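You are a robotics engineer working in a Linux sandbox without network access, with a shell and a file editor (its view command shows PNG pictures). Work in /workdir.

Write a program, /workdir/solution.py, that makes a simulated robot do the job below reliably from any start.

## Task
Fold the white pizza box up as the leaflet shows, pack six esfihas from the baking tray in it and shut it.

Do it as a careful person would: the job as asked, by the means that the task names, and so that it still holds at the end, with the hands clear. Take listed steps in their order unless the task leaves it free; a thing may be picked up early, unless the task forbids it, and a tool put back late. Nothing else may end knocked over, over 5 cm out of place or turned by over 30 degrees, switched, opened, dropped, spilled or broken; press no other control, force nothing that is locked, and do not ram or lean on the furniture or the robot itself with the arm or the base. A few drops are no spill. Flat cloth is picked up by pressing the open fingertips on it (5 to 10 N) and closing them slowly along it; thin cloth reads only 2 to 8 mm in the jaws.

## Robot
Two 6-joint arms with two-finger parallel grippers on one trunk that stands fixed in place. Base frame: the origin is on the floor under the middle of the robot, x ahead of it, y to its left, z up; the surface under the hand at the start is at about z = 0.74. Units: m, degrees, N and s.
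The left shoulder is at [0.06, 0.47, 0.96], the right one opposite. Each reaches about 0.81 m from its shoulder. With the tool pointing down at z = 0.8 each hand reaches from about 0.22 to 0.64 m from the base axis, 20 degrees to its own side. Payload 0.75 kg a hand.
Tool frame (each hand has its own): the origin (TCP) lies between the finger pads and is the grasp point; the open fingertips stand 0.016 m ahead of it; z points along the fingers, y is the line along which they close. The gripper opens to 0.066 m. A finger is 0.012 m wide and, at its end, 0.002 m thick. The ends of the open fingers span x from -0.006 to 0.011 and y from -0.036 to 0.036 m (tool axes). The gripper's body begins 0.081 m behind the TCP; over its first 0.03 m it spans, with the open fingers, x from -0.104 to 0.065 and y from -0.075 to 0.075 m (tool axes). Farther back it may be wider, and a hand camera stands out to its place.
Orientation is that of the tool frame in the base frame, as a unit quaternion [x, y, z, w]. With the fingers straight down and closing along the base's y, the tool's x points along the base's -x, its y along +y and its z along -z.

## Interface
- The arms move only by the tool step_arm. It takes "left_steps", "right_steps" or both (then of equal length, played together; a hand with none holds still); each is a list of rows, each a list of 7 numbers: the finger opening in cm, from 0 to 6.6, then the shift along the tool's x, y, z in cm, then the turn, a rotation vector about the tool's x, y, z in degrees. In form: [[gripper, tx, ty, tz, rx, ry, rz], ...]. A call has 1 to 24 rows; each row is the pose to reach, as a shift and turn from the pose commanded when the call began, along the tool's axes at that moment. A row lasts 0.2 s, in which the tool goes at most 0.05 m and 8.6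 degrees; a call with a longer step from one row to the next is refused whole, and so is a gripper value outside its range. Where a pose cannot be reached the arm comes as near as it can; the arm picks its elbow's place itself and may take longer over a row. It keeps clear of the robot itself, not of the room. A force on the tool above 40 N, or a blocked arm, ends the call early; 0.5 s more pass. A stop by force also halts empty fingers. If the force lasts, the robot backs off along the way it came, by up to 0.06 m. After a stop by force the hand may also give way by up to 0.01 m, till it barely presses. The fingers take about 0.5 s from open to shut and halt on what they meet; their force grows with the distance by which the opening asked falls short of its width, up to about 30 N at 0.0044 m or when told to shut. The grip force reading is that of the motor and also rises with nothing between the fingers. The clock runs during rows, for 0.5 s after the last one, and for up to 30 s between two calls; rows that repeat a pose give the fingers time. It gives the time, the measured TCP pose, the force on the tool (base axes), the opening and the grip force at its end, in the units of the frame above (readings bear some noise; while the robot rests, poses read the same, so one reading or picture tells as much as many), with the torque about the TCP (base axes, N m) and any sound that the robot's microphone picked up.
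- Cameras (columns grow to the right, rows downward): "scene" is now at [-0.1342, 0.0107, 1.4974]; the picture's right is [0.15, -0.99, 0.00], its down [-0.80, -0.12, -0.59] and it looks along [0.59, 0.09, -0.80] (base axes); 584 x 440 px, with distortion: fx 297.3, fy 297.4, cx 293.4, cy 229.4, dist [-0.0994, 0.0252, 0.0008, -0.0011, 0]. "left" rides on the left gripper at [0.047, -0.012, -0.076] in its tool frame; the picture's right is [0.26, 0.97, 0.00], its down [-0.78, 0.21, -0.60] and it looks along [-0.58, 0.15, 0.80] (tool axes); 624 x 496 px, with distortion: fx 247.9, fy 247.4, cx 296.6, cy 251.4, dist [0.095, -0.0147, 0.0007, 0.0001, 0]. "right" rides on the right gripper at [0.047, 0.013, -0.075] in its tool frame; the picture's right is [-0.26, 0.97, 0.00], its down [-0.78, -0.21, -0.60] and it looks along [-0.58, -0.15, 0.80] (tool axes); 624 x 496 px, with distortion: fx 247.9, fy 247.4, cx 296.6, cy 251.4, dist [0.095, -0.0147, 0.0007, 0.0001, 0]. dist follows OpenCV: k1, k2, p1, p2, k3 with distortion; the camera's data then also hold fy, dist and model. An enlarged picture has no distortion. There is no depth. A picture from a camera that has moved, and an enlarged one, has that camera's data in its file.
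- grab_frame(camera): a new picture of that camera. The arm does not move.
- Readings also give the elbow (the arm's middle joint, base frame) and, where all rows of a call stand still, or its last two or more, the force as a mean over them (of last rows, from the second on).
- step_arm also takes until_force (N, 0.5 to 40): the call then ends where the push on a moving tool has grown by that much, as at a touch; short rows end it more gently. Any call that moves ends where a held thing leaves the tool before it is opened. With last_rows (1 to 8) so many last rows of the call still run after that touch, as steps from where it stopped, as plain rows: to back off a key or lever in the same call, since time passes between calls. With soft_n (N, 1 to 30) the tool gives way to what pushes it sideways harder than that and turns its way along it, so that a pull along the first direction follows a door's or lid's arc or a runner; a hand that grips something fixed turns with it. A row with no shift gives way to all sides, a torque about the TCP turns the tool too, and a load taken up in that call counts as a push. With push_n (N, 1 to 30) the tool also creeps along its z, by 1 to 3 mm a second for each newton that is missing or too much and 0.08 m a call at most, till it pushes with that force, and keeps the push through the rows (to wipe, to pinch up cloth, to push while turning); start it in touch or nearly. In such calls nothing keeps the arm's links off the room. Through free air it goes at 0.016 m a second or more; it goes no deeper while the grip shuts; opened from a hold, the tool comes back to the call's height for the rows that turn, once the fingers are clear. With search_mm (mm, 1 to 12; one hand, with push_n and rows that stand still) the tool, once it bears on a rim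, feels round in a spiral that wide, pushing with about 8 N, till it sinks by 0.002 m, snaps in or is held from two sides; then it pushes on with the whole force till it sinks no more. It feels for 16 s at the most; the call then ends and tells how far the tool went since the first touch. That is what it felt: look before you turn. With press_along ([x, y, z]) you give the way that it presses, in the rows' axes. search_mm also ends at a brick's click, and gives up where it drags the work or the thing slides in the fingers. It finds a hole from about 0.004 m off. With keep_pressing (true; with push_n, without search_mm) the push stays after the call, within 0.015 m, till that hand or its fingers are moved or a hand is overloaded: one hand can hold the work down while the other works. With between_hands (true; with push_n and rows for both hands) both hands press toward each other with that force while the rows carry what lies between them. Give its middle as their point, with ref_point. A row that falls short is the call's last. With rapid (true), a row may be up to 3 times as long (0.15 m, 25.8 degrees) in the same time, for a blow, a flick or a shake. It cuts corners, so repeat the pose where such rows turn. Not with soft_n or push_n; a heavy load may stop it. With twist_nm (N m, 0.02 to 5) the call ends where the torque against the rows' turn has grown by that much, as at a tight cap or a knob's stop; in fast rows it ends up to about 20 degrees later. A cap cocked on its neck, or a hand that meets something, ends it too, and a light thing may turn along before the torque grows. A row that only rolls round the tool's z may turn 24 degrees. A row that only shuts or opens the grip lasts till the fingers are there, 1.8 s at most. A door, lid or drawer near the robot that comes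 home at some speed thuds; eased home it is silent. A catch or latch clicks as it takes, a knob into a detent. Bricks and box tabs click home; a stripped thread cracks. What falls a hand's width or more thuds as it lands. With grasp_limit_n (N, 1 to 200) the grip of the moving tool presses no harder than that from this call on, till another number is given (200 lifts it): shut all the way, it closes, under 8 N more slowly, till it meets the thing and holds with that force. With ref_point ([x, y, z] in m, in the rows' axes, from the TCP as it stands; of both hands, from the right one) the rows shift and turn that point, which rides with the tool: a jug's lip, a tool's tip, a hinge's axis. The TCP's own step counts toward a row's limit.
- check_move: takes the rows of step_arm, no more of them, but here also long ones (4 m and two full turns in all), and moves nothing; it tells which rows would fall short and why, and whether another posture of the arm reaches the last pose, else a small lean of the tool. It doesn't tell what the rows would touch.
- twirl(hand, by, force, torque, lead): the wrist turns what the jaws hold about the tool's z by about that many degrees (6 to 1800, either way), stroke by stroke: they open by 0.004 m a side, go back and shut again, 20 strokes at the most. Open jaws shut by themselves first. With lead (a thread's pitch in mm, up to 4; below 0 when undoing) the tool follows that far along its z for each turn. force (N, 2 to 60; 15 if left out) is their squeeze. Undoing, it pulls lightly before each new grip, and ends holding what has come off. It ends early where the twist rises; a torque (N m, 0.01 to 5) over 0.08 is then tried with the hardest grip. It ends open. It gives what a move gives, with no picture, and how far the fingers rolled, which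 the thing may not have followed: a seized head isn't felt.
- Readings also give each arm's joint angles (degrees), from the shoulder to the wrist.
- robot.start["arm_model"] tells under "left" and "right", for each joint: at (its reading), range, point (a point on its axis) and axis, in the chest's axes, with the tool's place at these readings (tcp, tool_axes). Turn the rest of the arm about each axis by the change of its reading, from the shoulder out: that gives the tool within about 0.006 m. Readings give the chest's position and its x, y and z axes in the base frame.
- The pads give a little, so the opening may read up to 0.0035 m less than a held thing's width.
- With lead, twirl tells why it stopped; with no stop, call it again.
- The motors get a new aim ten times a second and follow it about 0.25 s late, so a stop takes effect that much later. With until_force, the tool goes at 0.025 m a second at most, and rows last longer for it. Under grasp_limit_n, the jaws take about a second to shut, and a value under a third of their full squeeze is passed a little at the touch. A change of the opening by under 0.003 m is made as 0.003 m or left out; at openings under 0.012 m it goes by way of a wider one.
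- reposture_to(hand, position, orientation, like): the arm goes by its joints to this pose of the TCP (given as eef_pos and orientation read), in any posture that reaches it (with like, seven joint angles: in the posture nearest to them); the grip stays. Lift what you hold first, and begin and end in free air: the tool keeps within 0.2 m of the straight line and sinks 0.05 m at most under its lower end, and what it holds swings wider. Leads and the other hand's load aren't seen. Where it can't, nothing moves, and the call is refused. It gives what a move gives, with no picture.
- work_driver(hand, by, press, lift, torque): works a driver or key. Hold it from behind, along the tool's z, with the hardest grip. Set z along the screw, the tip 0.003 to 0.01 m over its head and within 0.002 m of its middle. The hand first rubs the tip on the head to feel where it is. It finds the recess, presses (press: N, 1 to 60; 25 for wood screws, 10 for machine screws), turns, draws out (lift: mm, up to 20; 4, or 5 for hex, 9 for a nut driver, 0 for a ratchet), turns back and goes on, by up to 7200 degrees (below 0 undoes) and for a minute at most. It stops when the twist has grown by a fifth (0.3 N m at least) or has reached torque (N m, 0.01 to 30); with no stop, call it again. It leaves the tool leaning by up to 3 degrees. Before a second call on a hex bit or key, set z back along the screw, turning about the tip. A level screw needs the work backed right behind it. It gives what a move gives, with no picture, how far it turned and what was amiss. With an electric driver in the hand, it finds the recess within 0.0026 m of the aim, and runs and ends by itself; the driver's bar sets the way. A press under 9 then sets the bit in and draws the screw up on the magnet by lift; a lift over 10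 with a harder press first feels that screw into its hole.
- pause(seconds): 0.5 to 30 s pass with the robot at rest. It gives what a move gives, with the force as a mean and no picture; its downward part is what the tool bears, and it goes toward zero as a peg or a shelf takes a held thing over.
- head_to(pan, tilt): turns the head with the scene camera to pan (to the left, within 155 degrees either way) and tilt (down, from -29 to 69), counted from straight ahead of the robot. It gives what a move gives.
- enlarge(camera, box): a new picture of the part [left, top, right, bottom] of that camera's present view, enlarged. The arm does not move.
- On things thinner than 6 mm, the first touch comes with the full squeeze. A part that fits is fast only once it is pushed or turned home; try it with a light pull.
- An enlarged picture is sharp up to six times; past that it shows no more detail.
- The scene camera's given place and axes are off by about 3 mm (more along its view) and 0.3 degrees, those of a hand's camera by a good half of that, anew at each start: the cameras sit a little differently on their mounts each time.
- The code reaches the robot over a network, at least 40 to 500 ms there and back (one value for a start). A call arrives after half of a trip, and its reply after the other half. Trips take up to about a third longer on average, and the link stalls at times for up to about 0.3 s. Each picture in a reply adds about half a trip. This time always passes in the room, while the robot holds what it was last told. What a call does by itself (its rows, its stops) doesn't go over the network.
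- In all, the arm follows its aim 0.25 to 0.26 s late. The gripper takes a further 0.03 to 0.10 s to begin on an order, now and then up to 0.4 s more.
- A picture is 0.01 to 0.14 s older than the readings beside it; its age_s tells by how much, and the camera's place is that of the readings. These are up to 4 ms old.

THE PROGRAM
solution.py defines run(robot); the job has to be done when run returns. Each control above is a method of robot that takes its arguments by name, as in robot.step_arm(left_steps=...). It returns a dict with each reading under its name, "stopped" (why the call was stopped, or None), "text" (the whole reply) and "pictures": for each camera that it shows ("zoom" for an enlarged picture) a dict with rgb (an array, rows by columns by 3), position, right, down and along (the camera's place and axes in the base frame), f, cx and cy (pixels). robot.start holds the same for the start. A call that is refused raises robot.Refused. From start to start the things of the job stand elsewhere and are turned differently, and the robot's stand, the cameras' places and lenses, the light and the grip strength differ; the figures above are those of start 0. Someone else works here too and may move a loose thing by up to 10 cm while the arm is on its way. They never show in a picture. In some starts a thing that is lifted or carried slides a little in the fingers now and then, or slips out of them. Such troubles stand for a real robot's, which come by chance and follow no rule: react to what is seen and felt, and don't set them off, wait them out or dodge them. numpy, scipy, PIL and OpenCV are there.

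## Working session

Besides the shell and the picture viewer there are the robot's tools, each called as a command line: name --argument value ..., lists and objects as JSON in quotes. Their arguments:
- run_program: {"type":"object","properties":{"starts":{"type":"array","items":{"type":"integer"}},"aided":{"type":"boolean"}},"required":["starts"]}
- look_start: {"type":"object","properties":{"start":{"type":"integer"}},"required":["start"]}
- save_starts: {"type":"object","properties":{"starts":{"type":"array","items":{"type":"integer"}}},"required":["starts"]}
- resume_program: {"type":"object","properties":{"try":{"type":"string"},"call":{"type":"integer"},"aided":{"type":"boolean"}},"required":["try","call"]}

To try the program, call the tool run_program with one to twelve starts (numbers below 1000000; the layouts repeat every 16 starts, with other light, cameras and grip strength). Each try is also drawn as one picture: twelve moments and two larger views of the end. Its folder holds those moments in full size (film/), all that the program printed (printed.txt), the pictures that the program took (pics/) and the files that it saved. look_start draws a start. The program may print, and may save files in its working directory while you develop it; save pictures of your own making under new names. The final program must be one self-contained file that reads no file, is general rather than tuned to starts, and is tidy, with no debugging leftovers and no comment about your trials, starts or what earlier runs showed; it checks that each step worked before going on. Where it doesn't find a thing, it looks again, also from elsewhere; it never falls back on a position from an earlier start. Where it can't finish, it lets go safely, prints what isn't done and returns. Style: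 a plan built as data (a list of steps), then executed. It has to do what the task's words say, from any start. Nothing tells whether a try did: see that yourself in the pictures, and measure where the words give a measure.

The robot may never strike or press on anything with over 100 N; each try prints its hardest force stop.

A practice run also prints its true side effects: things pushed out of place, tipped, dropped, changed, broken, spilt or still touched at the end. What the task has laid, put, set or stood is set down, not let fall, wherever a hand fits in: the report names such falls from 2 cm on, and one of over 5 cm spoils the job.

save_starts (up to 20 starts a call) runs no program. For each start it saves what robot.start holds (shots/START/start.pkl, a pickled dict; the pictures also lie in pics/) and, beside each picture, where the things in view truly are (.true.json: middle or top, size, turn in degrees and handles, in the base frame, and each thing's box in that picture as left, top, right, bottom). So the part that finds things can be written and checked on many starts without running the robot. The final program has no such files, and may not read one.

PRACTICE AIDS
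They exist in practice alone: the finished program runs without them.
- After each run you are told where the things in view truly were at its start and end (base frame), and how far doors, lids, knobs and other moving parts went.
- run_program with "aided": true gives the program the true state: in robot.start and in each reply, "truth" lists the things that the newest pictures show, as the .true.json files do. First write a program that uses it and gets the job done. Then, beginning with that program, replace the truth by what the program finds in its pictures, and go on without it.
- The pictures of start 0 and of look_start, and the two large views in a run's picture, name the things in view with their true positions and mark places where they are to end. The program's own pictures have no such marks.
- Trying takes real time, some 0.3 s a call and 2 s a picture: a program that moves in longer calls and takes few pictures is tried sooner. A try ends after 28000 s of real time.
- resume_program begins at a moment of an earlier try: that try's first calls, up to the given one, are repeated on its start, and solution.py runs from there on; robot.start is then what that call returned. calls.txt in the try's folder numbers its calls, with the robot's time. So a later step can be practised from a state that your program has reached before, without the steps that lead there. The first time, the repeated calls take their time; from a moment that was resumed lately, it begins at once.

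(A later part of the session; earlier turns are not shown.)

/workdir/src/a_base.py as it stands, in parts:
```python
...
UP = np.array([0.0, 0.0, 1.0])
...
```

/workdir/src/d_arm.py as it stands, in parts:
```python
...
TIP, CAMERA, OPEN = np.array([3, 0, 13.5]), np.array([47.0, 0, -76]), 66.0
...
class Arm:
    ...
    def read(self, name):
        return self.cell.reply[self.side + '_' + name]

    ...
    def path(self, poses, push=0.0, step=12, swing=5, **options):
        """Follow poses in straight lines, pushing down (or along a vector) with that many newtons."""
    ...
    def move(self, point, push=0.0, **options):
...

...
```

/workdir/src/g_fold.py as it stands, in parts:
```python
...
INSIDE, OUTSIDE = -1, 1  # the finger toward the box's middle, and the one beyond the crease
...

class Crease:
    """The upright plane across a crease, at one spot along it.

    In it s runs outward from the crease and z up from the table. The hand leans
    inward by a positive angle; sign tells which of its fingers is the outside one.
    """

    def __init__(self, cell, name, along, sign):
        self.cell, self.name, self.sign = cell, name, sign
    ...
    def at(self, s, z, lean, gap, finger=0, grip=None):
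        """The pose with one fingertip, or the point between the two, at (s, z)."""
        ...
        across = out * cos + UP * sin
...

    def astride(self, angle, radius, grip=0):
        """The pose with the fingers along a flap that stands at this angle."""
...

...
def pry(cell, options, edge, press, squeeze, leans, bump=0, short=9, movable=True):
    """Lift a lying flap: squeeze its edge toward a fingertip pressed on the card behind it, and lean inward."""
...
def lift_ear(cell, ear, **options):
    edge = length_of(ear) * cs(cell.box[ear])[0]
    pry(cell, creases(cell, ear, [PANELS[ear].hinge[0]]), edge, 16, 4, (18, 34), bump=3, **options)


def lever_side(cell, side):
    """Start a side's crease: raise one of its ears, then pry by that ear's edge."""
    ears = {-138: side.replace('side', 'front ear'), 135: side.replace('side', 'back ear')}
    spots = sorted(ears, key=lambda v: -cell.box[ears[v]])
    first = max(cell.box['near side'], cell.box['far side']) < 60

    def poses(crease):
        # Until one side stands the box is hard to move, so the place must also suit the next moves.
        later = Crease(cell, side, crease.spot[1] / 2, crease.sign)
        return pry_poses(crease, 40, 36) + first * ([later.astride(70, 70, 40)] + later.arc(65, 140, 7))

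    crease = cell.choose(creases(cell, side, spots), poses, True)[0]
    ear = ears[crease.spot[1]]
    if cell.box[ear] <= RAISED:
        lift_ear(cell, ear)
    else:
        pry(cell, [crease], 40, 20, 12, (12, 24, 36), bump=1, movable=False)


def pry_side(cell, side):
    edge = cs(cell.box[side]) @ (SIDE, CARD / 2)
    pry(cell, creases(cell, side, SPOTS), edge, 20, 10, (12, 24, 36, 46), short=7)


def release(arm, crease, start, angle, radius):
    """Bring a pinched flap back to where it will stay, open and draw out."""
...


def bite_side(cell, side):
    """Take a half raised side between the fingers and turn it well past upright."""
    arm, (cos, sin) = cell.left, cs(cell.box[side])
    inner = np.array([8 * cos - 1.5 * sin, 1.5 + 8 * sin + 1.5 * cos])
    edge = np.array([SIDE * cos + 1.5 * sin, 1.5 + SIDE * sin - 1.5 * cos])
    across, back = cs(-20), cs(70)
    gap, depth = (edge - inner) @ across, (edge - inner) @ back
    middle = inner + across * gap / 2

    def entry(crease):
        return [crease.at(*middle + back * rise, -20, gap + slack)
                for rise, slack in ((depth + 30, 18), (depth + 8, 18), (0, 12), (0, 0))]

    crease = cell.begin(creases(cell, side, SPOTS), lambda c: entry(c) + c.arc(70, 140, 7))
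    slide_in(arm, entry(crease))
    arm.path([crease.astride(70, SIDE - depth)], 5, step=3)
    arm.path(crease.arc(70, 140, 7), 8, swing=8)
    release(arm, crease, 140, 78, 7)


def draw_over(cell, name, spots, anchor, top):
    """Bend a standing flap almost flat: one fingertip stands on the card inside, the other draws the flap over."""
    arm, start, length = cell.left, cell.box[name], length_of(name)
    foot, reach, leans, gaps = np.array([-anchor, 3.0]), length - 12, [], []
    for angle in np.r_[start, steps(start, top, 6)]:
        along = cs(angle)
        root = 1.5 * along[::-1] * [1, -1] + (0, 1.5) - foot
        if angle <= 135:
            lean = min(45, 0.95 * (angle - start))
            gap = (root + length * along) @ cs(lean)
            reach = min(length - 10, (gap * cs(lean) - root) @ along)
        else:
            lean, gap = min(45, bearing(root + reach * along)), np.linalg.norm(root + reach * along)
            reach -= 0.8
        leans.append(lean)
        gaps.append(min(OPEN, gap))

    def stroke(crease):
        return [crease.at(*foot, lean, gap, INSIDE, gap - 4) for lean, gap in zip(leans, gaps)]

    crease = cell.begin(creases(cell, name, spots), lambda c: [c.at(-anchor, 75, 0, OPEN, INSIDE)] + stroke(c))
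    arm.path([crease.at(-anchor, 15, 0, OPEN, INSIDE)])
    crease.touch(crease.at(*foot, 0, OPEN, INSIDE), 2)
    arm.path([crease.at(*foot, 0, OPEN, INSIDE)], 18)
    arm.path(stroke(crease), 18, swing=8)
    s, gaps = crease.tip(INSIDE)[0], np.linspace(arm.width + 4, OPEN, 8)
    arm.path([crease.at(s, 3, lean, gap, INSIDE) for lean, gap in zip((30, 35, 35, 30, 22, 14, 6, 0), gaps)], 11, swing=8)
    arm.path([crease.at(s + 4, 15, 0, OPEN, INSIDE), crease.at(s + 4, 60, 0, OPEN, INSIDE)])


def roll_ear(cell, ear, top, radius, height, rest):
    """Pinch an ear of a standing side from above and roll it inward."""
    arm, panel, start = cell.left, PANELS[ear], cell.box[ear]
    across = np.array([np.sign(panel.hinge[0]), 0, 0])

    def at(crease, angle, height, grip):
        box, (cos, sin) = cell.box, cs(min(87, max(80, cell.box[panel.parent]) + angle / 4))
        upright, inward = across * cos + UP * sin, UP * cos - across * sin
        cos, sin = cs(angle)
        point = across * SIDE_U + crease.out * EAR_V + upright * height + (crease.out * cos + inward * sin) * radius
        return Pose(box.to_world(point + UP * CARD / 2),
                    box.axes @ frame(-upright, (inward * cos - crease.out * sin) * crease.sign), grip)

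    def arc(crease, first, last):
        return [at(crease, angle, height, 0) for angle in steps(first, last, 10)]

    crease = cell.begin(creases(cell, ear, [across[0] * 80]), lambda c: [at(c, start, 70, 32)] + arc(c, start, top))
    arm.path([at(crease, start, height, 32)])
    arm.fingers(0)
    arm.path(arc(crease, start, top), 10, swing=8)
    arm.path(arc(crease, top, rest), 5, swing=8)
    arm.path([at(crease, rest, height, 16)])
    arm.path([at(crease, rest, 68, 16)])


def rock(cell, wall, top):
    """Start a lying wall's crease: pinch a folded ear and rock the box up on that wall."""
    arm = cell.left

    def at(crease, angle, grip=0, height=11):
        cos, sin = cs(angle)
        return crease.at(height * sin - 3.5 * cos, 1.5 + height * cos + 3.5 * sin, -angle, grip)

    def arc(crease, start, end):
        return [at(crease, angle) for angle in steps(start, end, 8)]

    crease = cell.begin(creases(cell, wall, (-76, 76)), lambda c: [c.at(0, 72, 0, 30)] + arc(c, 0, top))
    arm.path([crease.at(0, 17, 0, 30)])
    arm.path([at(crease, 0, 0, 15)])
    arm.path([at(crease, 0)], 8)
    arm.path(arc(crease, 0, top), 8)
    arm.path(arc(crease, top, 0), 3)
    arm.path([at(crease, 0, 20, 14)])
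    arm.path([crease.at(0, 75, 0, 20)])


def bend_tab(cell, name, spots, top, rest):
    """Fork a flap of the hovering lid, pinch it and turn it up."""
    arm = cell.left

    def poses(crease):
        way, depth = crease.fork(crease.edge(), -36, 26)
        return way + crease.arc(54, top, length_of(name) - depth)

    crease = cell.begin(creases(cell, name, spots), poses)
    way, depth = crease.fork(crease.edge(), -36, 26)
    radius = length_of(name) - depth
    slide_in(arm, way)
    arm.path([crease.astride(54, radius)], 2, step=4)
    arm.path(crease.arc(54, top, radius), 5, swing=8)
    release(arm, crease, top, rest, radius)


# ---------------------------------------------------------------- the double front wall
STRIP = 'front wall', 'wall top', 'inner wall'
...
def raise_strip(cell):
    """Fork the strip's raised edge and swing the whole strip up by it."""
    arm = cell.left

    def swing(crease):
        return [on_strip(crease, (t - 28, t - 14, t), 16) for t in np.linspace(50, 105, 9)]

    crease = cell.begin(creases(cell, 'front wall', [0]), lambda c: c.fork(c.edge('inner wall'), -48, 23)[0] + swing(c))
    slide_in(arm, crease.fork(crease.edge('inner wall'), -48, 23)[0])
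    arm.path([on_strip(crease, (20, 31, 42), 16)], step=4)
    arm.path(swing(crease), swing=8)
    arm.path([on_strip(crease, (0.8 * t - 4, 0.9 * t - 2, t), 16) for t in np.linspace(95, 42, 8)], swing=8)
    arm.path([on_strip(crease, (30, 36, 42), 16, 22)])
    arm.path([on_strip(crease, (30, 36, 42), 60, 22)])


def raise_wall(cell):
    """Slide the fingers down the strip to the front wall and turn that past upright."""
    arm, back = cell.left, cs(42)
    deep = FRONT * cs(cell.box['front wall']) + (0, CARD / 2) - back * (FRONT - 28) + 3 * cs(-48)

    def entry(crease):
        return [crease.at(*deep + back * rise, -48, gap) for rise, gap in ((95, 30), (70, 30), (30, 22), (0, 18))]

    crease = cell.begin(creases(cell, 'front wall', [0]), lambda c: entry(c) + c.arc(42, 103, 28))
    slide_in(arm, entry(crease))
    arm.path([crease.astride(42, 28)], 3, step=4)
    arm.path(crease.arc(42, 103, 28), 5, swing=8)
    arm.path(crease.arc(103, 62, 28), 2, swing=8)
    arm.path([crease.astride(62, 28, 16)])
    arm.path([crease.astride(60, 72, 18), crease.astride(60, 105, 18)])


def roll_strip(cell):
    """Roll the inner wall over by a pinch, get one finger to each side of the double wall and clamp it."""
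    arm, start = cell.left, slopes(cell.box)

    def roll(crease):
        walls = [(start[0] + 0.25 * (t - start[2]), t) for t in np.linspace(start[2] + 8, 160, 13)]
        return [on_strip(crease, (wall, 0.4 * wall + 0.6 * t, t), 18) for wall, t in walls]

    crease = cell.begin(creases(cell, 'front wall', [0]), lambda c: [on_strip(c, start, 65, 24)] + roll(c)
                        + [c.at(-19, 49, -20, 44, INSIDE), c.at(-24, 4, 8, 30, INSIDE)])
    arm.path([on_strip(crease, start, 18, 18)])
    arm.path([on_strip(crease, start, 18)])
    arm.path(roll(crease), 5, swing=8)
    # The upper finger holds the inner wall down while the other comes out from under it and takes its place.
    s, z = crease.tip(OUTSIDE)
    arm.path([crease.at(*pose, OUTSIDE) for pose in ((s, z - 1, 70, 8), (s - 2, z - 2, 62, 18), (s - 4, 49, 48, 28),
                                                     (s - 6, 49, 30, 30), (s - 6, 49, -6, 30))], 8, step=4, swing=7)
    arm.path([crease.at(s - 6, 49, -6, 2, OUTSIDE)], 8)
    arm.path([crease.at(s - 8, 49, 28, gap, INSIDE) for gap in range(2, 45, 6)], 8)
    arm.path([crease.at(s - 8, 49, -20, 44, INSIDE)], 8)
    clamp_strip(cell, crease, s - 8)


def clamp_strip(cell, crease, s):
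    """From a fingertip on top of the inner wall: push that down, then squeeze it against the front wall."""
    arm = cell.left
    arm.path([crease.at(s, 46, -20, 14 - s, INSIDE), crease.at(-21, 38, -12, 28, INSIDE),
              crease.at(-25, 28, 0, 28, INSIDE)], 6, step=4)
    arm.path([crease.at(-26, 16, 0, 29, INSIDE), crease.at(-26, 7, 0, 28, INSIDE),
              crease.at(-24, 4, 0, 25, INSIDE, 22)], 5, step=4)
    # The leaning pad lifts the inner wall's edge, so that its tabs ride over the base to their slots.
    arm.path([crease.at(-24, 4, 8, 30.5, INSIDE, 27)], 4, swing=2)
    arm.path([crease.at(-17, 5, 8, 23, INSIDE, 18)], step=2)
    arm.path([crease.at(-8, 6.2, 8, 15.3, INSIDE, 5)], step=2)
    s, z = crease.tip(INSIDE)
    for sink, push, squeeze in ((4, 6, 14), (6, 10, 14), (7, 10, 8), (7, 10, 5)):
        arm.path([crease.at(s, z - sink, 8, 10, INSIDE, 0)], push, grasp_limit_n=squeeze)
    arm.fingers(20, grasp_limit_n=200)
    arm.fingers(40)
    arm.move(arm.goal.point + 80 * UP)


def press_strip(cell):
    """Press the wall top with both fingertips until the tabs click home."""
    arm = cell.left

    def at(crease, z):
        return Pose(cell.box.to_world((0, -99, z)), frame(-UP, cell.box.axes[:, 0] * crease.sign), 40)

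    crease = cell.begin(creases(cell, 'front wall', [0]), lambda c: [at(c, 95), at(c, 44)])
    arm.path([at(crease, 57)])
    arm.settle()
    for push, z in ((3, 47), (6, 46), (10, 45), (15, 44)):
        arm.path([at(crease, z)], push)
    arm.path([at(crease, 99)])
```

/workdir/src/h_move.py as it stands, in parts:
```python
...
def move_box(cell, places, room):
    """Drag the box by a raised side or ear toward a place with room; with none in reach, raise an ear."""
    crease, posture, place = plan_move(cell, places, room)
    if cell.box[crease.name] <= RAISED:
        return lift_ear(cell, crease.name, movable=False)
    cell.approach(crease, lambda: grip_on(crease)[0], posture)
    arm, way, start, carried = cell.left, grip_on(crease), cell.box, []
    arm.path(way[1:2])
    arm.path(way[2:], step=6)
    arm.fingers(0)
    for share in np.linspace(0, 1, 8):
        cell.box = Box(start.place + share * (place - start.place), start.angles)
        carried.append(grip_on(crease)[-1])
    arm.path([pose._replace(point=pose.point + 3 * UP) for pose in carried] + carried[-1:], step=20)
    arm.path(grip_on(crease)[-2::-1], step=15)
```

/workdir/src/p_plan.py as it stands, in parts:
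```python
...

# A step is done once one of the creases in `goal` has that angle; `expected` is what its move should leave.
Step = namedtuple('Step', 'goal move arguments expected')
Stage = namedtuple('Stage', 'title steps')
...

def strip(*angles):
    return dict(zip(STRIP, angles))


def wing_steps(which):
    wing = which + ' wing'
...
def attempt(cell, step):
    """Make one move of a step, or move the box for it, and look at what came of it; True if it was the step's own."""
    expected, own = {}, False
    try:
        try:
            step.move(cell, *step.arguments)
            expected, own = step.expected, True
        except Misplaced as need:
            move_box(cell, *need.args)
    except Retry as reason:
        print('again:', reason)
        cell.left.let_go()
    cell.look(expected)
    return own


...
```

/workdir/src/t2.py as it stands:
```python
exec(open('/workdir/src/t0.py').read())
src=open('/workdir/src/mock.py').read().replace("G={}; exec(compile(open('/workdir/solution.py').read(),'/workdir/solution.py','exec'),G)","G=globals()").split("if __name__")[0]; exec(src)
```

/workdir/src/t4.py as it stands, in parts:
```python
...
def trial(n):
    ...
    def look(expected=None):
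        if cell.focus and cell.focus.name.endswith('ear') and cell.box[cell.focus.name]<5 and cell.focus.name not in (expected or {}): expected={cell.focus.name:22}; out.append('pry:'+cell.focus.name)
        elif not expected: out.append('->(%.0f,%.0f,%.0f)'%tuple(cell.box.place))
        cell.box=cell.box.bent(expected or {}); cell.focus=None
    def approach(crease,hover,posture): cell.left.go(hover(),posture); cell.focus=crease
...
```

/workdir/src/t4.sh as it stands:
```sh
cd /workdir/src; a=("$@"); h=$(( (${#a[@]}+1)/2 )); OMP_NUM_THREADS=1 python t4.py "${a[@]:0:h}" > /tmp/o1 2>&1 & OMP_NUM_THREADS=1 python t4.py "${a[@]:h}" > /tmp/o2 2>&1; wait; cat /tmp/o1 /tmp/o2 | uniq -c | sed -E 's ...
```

```bash
cd /workdir/src; python - <<'EOF'
s=open('g_fold.py').read()
s=s.replace("first = max(cell.box['near side'], cell.box['far side']) < 60","first = bool(max(cell.box['near side'], cell.box['far side']) < 60)")
s=s.replace("16, 4, (18, 34), bump=3, **options)\n","16, 4, (18, 34), bump=3, **options)\n    return {ear: 22}\n")
s=s.replace('''        lift_ear(cell, ear)
    else:
        pry(cell, [crease], 40, 20, 12, (12, 24, 36), bump=1, movable=False)
''','''        return lift_ear(cell, ear)
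    pry(cell, [crease], 40, 20, 12, (12, 24, 36), bump=1, movable=False)
    return {side: 20}
''')
s=s.replace("(12, 24, 36, 46), short=7)\n","(12, 24, 36, 46), short=7)\n    return {side: 40}\n")
s=s.replace("    release(arm, crease, 140, 78, 7)\n","    release(arm, crease, 140, 78, 7)\n    return {side: 73}\n")
s=s.replace("crease.at(s + 4, 60, 0, OPEN, INSIDE)])\n","crease.at(s + 4, 60, 0, OPEN, INSIDE)])\n    return {name: sprung_back(top - 6)}\n")
s=s.replace("    arm.path([at(crease, rest, 68, 16)])\n","    arm.path([at(crease, rest, 68, 16)])\n    return {ear: sprung_back(top - 6)}\n")
s=s.replace("    arm.path([crease.at(0, 75, 0, 20)])\n","    arm.path([crease.at(0, 75, 0, 20)])\n    return {wall: sprung_back(top - 10)}\n")
s=s.replace("    release(arm, crease, top, rest, radius)\n","    release(arm, crease, top, rest, radius)\n    return {name: sprung_back(top - 5)}\n")
s=s.replace("(30, 36, 42), 60, 22)])\n","(30, 36, 42), 60, 22)])\n    return dict(zip(STRIP, (26, 8, 7)))\n")
s=s.replace("crease.astride(60, 105, 18)])\n","crease.astride(60, 105, 18)])\n    return {'front wall': 49}\n")
s=s.replace("    clamp_strip(cell, crease, s - 8)\n","    return clamp_strip(cell, crease, s - 8)\n")
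s=s.replace("    arm.move(arm.goal.point + 80 * UP)\n","    arm.move(arm.goal.point + 80 * UP)\n    return dict(zip(STRIP, (90, 73, 106)))\n")
s=s.replace("    arm.path([at(crease, 99)])\n","    arm.path([at(crease, 99)])\n    return dict(zip(STRIP, (89, 88, 92)))\n")
s=s.replace('''class Crease:''','''def sprung_back(angle):
    """Where a crease comes to rest after being bent that far."""
    return 0.6 * (angle - 13.5)


class Crease:''')
open('g_fold.py','w').write(s)
s=open('h_move.py').read().replace("[-2::-1], step=15)\n","[-2::-1], step=15)\n    return {}\n"); open('h_move.py','w').write(s)
import re
s=open('p_plan.py').read()
s=re.sub(r", (\{[^{}]*\}|strip\([^)]*\))\)",")",s)
s=s.replace('''def strip(*angles):
    return dict(zip(STRIP, angles))


''','').replace("'goal move arguments expected'","'goal move arguments'").replace("; `expected` is what its move should leave.",".")
s=s.replace('''            step.move(cell, *step.arguments)
            expected, own = step.expected, True
''','''            expected, own = step.move(cell, *step.arguments), True
''').replace("            move_box(cell, *need.args)","            expected = move_box(cell, *need.args)")
open('p_plan.py','w').write(s)
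s=open('t4.py').read()
a=s.index("        if cell.focus and"); b=s.index("        cell.box=cell.box.bent")
s=s[:a]+"        if not expected: out.append('->(%.0f,%.0f,%.0f)'%tuple(cell.box.place))\n"+s[b:]
open('t4.py','w').write(s)
EOF
time bash t4.sh 0 1 2 3 4 5 6 7
```

```text
  1 0 [0.394, 0.101] 17.0 fbe+2 fs+18 fs+14 fs+6 fs+17 ->(430,100,0) nbe+15 ns+14 ns+9 ->(460,220,15) ns+12 ns+11 | nfe+14 nbe+19 ->(330,220,0) ffe+12 fbe+31 | fw+3 ->(310,400,0) fw+12 fw+15 fw+12 fw+24 | bw+24 | fw+8 fw+8 ->(350,400,-25) nw+19 nw+12 ->(350,380,-5) f+16 | 322
  1 1 [0.351, 0.308] -6.0 ffe+14 fs+13 fs+6 fs+6 fs+3 ->(430,300,0) nfe+11 ns+15 ns+12 ->(440,280,15) ns+11 ns+13 | nfe+24 nbe+13 ->(410,300,0) ffe+13 fbe+26 | fw+10 ->(370,440,0) fw+12 fw+16 fw+18 fw+27 | bw+17 | ->(260,440,-10) fw+12 fw+12 ->(290,440,-35) nw+22 nw+16 ->(330,440,0) f+12 | 330
  1 2 [0.306, 0.135] -6.0 fbe+13 fs+3 fs+14 fs+9 fs+13 ->(430,140,5) nbe+12 ns+12 ns+14 ->(390,240,25) ns+8 ns+13 | nfe+20 ->(390,240,0) nbe+13 ffe+5 fbe+26 | fw+2 ->(370,440,0) fw+12 fw+16 fw+18 fw+27 | bw+17 | ->(260,440,-10) fw+12 fw+12 ->(290,440,-35) nw+22 nw+16 ->(330,420,0) f+13 | 330
  1 3 [0.367, 0.194] 2.0 fbe+4 ->(310,260,0) ffe+13 fs+13 fs+11 fs+13 fs+11 ->(390,260,15) ->(390,340,5) nfe+6 ns+10 ns+4 ->(390,440,-40) ns+12 ns+12 | ->(390,440,0) nfe+12 nbe+10 ->(350,440,0) ffe+31 fbe+31 | fw+19 fw+14 fw+18 fw+16 fw+26 | bw+15 | ->(270,440,-10) fw+11 fw+12 ->(270,440,-35) nw+20 nw+18 ->(320,400,-5) f+12 | 358
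  1 4 [0.323, 0.258] 1.0 fbe+8 ->(290,260,0) ffe+16 fs+16 fs+11 fs+13 ->(320,240,0) fs+13 ->(350,240,20) ->(390,300,0) ->(390,460,-20) nbe+5 ns+12 ns+6 ->(420,520,-25) ns+13 ns+16 | nfe+5 nbe+21 ffe+32 ->(420,520,0) fbe+22 | fw+20 fw+9 fw+13 fw+19 fw+30 | bw+20 | ->(260,480,-10) fw+12 fw+13 ->(290,480,-35) nw+20 nw+14 ->(330,440,0) f+12 | 366
  1 5 [0.481, 0.239] -4.0 nbe+18 ->(460,240,30) fbe+9 fs+13 fs+14 fs+10 fs+16 ->(510,240,20) ns+13 ns+12 ns+7 ns+6 | nfe+6 nbe+22 ->(350,240,0) ffe+12 fbe+31 | ->(390,320,0) fw+14 ->(370,440,0) fw+12 fw+16 fw+18 fw+27 | bw+17 | ->(420,80,20) fw+11 fw+12 ->(510,80,15) nw+13 nw+15 f+21 | 330
  1 6 [0.413, 0.142] 1.0 fbe-1 ->(390,140,15) fs+13 fs+13 fs+9 fs+15 ->(440,140,5) nbe+13 ns+12 ns+12 ns+2 ns+6 | nfe+8 nbe+22 ->(310,200,0) ffe+12 fbe+30 | ->(340,320,0) fw+14 ->(340,420,0) fw+12 fw+17 fw+15 fw+26 | bw+13 | fw+4 fw+10 ->(350,420,-25) nw+19 nw+12 ->(350,380,-5) f+16 | 330
  1 7 [0.38, 0.38] -2.0 nfe+2 ->(360,340,15) ffe+13 fs+13 fs+13 fs+12 fs+10 ns+10 ->(400,340,15) ns+12 ->(420,340,25) ns+14 ns+19 | nfe+27 nbe+5 ffe+2 fbe+31 | ->(420,340,0) fw+14 ->(370,440,0) fw+12 fw+16 fw+18 fw+27 | bw+17 | ->(280,420,-10) fw+10 fw+14 ->(280,420,-35) nw+22 nw+18 ->(330,420,0) f+13 | 338
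real	1m26.542s
user	2m24.548s
sys	0m18.360s
```

```bash
cd /workdir; ls -la src; wc -l src/*.py
```

```text
total 368
drwxr-xr-x  2 agent agent   4096 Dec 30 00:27 .
drwxr-xr-x 11 agent agent   4096 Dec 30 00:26 ..
-rw-r--r--  1 agent agent   2305 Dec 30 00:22 a_base.py
-rw-r--r--  1 agent agent   7423 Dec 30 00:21 b_model.py
-rw-r--r--  1 agent agent  11584 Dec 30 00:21 c_vision.py
-rw-r--r--  1 agent agent     24 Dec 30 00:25 cfg.py
-rw-r--r--  1 agent agent  16229 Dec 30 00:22 d_arm.py
-rw-r--r--  1 agent agent   3568 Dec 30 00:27 e_room.py
-rw-r--r--  1 agent agent   7081 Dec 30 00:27 f_cell.py
-rw-r--r--  1 agent agent  17063 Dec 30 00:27 g_fold.py
-rw-r--r--  1 agent agent   3705 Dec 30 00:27 h_move.py
-rwxr-xr-x  1 agent agent    207 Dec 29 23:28 mk.sh
-rw-r--r--  1 agent agent   2046 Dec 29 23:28 mock.py
-rw-r--r--  1 agent agent   2776 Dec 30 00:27 p_plan.py
-rw-r--r--  1 agent agent 223880 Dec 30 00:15 probe.pkl
-rw-r--r--  1 agent agent   1091 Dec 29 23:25 t0.py
-rw-r--r--  1 agent agent    513 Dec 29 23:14 t1.py
-rw-r--r--  1 agent agent    229 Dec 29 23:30 t2.py
-rw-r--r--  1 agent agent   2299 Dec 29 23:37 t3.py
-rw-r--r--  1 agent agent   1488 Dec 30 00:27 t4.py
-rw-r--r--  1 agent agent    260 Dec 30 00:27 t4.sh
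-rw-r--r--  1 agent agent   1506 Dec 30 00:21 t5.py
-rw-r--r--  1 agent agent    982 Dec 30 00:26 t6.py
-rw-r--r--  1 agent agent   1594 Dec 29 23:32 x_cal.py
-rw-r--r--  1 agent agent   1125 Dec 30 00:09 x_probe.py
-rw-r--r--  1 agent agent   7668 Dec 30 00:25 z_debug.py
   79 src/a_base.py
  157 src/b_model.py
  218 src/c_vision.py
    1 src/cfg.py
  314 src/d_arm.py
   73 src/e_room.py
  136 src/f_cell.py
  376 src/g_fold.py
   72 src/h_move.py
   29 src/mock.py
   76 src/p_plan.py
   15 src/t0.py
    5 src/t1.py
    2 src/t2.py
   31 src/t3.py
   24 src/t4.py
   26 src/t5.py
   12 src/t6.py
   20 src/x_cal.py
   16 src/x_probe.py
  103 src/z_debug.py
 1785 total
```

```bash
cd /workdir/src; cat a_base.py b_model.py
```

```text
"""Fold a flat pizza box, pack six esfihas in it and shut it.

Lengths are in millimetres and angles in degrees, except where they go to or
come from the robot. The box frame has its origin on the table under the middle
of the base, u across the box (away from the robot) and v toward the lid.

Creases spring back by about two fifths, so each is bent well past its place.
A model of the blank is matched to the camera's pictures before and after every
move, and a step of the plan is repeated until the pictures show it done.
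"""
import re
from collections import namedtuple
from itertools import product

import cv2
import numpy as np
from scipy import ndimage
from scipy.spatial import cKDTree
from scipy.spatial.transform import Rotation

TABLE = 740.0
UP = np.array([0.0, 0.0, 1.0])


class Retry(Exception):
    """A move was broken off; look again and go on from what is seen."""


class Misplaced(Exception):
    """The box has to stand at another place for the next move."""


class GiveUp(Exception):
    """The job cannot be finished."""


# ---------------------------------------------------------------- geometry

def unit(v):
    v = np.asarray(v, float)
    return v / (np.linalg.norm(v, axis=-1, keepdims=True) + 1e-12)


def cs(angle):
    """Cosine and sine."""
    return np.array([np.cos(np.radians(angle)), np.sin(np.radians(angle))])


def turn(vector):
    """Rotation matrix of a rotation vector."""
    return Rotation.from_rotvec(vector, degrees=True).as_matrix()


def turn_of(matrix):
    return Rotation.from_matrix(matrix).as_rotvec(degrees=True)


def about(axis, angle):
    """Rotation(s) about the y (1) or z (2) axis."""
    c, s = cs(np.asarray(angle, float))
    i, j = (axis + 1) % 3, (axis + 2) % 3
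    R = np.zeros(np.shape(c) + (3, 3))
    R[..., axis, axis] = 1
    R[..., i, i], R[..., i, j], R[..., j, i], R[..., j, j] = c, -s, s, c
    return R


def frame(along, closing):
    """Tool orientation from the way the fingers point and the line they close on."""
    z = unit(along)
    y = unit(closing - z * np.dot(closing, z))
    return np.column_stack([np.cross(y, z), y, z])


def steps(start, end, size):
    """Values from just after start up to end, no more than size apart."""
    return np.linspace(start, end, int(abs(end - start) / size) + 2)[1:]


# ---------------------------------------------------------------- the blank

CARD = 3.0
SIDE_U, WALL_V, EAR_V, WING_U, FLAP_V = 101.5, 106.5, 103.0, 97.5, 350.5
SIDE, FRONT, TOP, INNER, BACK, LID, WING = 41.8, 42.8, 7.3, 38.9, 43.5, 200.5, 34.0

Panel = namedtuple('Panel', 'parent hinge out outlines')


def mirrored(half):
    return half + [(-u, v) for u, v in reversed(half)]


def blank_panels():
    """The flat blank: each panel's parent, hinge point, outward direction and convex outlines."""
    tab = [(39, -195.5), (40, -198.5), (71, -198.5), (72, -195.5)]
    panels = {
        'base': Panel(None, (0, 0), (0, 1), [mirrored([(SIDE_U, -WALL_V), (SIDE_U, WALL_V)])]),
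        'front wall': Panel('base', (0, -WALL_V), (0, -1), [mirrored([(101.3, -149.3), (101.3, -WALL_V)])]),
        'wall top': Panel('front wall', (0, -149.3), (0, -1), [mirrored([(98, -156.6), (98.5, -149.3)])]),
        'inner wall': Panel('wall top', (0, -156.6), (0, -1),
                            [mirrored([(95.5, -195.5), (98, -156.6)]), tab, [(-u, v) for u, v in tab]]),
        'back wall': Panel('base', (0, WALL_V), (0, 1), [mirrored([(100.5, WALL_V), (100.5, 150)])]),
        'lid': Panel('back wall', (0, 150), (0, 1), [mirrored([(WING_U, 150), (WING_U, FLAP_V)])]),
        'flap': Panel('lid', (0, FLAP_V), (0, 1), [mirrored([(92.5, FLAP_V), (80.5, 385)])]),
    }
    for name, s in (('near', -1), ('far', 1)):
        for part, parent, hinge, out, outline in (
                ('side', 'base', (SIDE_U, 0), (1, 0),
                 [(SIDE_U, -EAR_V), (143.3, -EAR_V), (143.3, EAR_V), (SIDE_U, EAR_V)]),
                ('front ear', name + ' side', (122.5, -EAR_V), (0, -1),
                 [(103.5, -EAR_V), (103.5, -157.7), (131.5, -157.7), (141.5, -137), (141.5, -EAR_V)]),
                ('back ear', name + ' side', (122.5, EAR_V), (0, 1),
                 [(103.5, EAR_V), (141.5, EAR_V), (141.5, 133), (131.5, 152.8), (103.5, 152.8)]),
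                ('wing', 'lid', (WING_U, 250), (1, 0),
                 [(WING_U, 155.5), (104, 157.5), (113, 166), (123, 178), (131.5, 192.5), (131.5, 330),
                  (WING_U, 344)])):
            panels[name + ' ' + part] = Panel(parent, (s * hinge[0], hinge[1]), (s * out[0], out[1]),
                                              [[(s * u, v) for u, v in outline]])
    return panels


PANELS = blank_panels()
NAMES = list(PANELS)


def lineage(name):
    return [name] + lineage(PANELS[name].parent) if name else []


# CARRIES[k, i]: the crease of panel k swings panel i.
CARRIES = np.array([[k in lineage(i) for i in NAMES] for k in NAMES])
# How far each crease may have moved between two looks without being worked.
GIVE = np.array([1.0 if name in ('back wall', 'lid') else 3.0 for name in NAMES])


class Slabs:
    """The panels as convex slabs in the flat blank, with sample points along their edges."""

    def __init__(self):
        planes, white, self.owner, samples = [], [], [], []
        for index, name in enumerate(NAMES):
            creases = [p for n, p in PANELS.items() if p.parent and name in (n, p.parent)]
            for outline in PANELS[name].outlines:
                corners = np.array([(u, v, CARD / 2) for u, v in outline], float)
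                faces = [(0, 0, 1, CARD), (0, 0, -1, 0)]
                plain = [True, True]
                for a, b in zip(corners, np.roll(corners, -1, 0)):
                    along = unit(b - a)
                    out = np.cross(along, UP)
                    out *= np.sign(out @ (a - corners.mean(0)))
                    crease = any(abs(np.dot(a[:2] - p.hinge, p.out)) + abs(np.dot(b[:2] - p.hinge, p.out)) < 0.1
                                 for p in creases)
                    faces.append((*out, out @ a + crease))
                    plain.append(crease)
                    length = np.linalg.norm(b - a)
                    count = int(round(length / 6))
                    samples += [(*(a + along * length * (i + 0.5) / count + out * crease + UP * z), *along, index)
                                for i in range(count) for z in (-CARD / 2, CARD / 2)]
                planes.append(faces + faces[:1] * (9 - len(faces)))
                white.append(plain + plain[:1] * (9 - len(plain)))
                self.owner.append(index)
        self.planes, self.white, samples = np.array(planes, float), np.array(white), np.array(samples)
        self.points, self.tangents, self.panel = samples[:, :3], samples[:, 3:6], samples[:, 6].astype(int)


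SLABS = Slabs()


class Box:
    """Where the box stands (x, y, yaw) and how far each crease is bent."""

    def __init__(self, place, angles=None):
        self.place = np.array(place, float)
        self.angles = np.zeros(len(NAMES)) if angles is None else np.array(angles, float)

    def __getitem__(self, name):
        return self.angles[NAMES.index(name)]

    def __setitem__(self, name, angle):
        self.angles[NAMES.index(name)] = angle

    def copy(self):
        return Box(self.place, self.angles)

    def bent(self, angles):
        """A copy with these creases at other angles."""
        return Box(self.place, [angles.get(name, angle) for name, angle in zip(NAMES, self.angles)])

    @property
    def origin(self):
        return np.array([self.place[0], self.place[1], TABLE])

    @property
    def axes(self):
        return about(2, self.place[2])

    def to_world(self, points):
        return self.origin + np.asarray(points, float) @ self.axes.T

    def to_box(self, points):
        return (points - self.origin) @ self.axes

    def frames(self):
        """Each panel's rotation and shift from the flat blank, and its crease's axis and point."""
        R, t, axes, pivots = [self.axes], [self.origin], [UP], [self.origin]
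        for name, angle in zip(NAMES[1:], self.angles[1:]):
            panel = PANELS[name]
            k = NAMES.index(panel.parent)
            axis, hinge = np.array([panel.out[1], -panel.out[0], 0.0]), np.array([*panel.hinge, CARD / 2])
            axes.append(R[k] @ axis)
            pivots.append(R[k] @ hinge + t[k])
            R.append(R[k] @ turn(axis * angle))
            t.append(pivots[-1] - R[-1] @ hinge)
        return np.array(R), np.array(t), np.array(axes), np.array(pivots)

    def rim(self, names=NAMES):
        """Points along the edges of these panels."""
        R, t = self.frames()[:2]
        chosen = np.isin(SLABS.panel, [NAMES.index(n) for n in names])
        panel = SLABS.panel[chosen]
        return np.einsum('nij,nj->ni', R[panel], SLABS.points[chosen]) + t[panel]

    def shows_face(self, eye, rays, frames=None):
        """Which rays from the eye first meet a white face (not a cut edge, not nothing)."""
        R, t = (a[SLABS.owner] for a in (frames or self.frames())[:2])
        normals = np.einsum('sij,spj->spi', R, SLABS.planes[..., :3])
        gap = SLABS.planes[..., 3] + np.einsum('spi,si->sp', normals, t - eye)
        slope = normals.astype(np.float32) @ rays.T.astype(np.float32) + np.float32(1e-9)
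        depth = gap.astype(np.float32)[..., None] / slope
        entering = np.where(slope < 0, depth, np.float32(0))
        first = entering.max(1)
        first[(first >= np.where(slope > 0, depth, np.float32(1e9)).min(1)) | (first <= 0)] = np.inf
        slab, ray = first.argmin(0), np.arange(len(rays))
        return np.isfinite(first[slab, ray]) & SLABS.white[slab, entering[slab, :, ray].argmax(1)]
```

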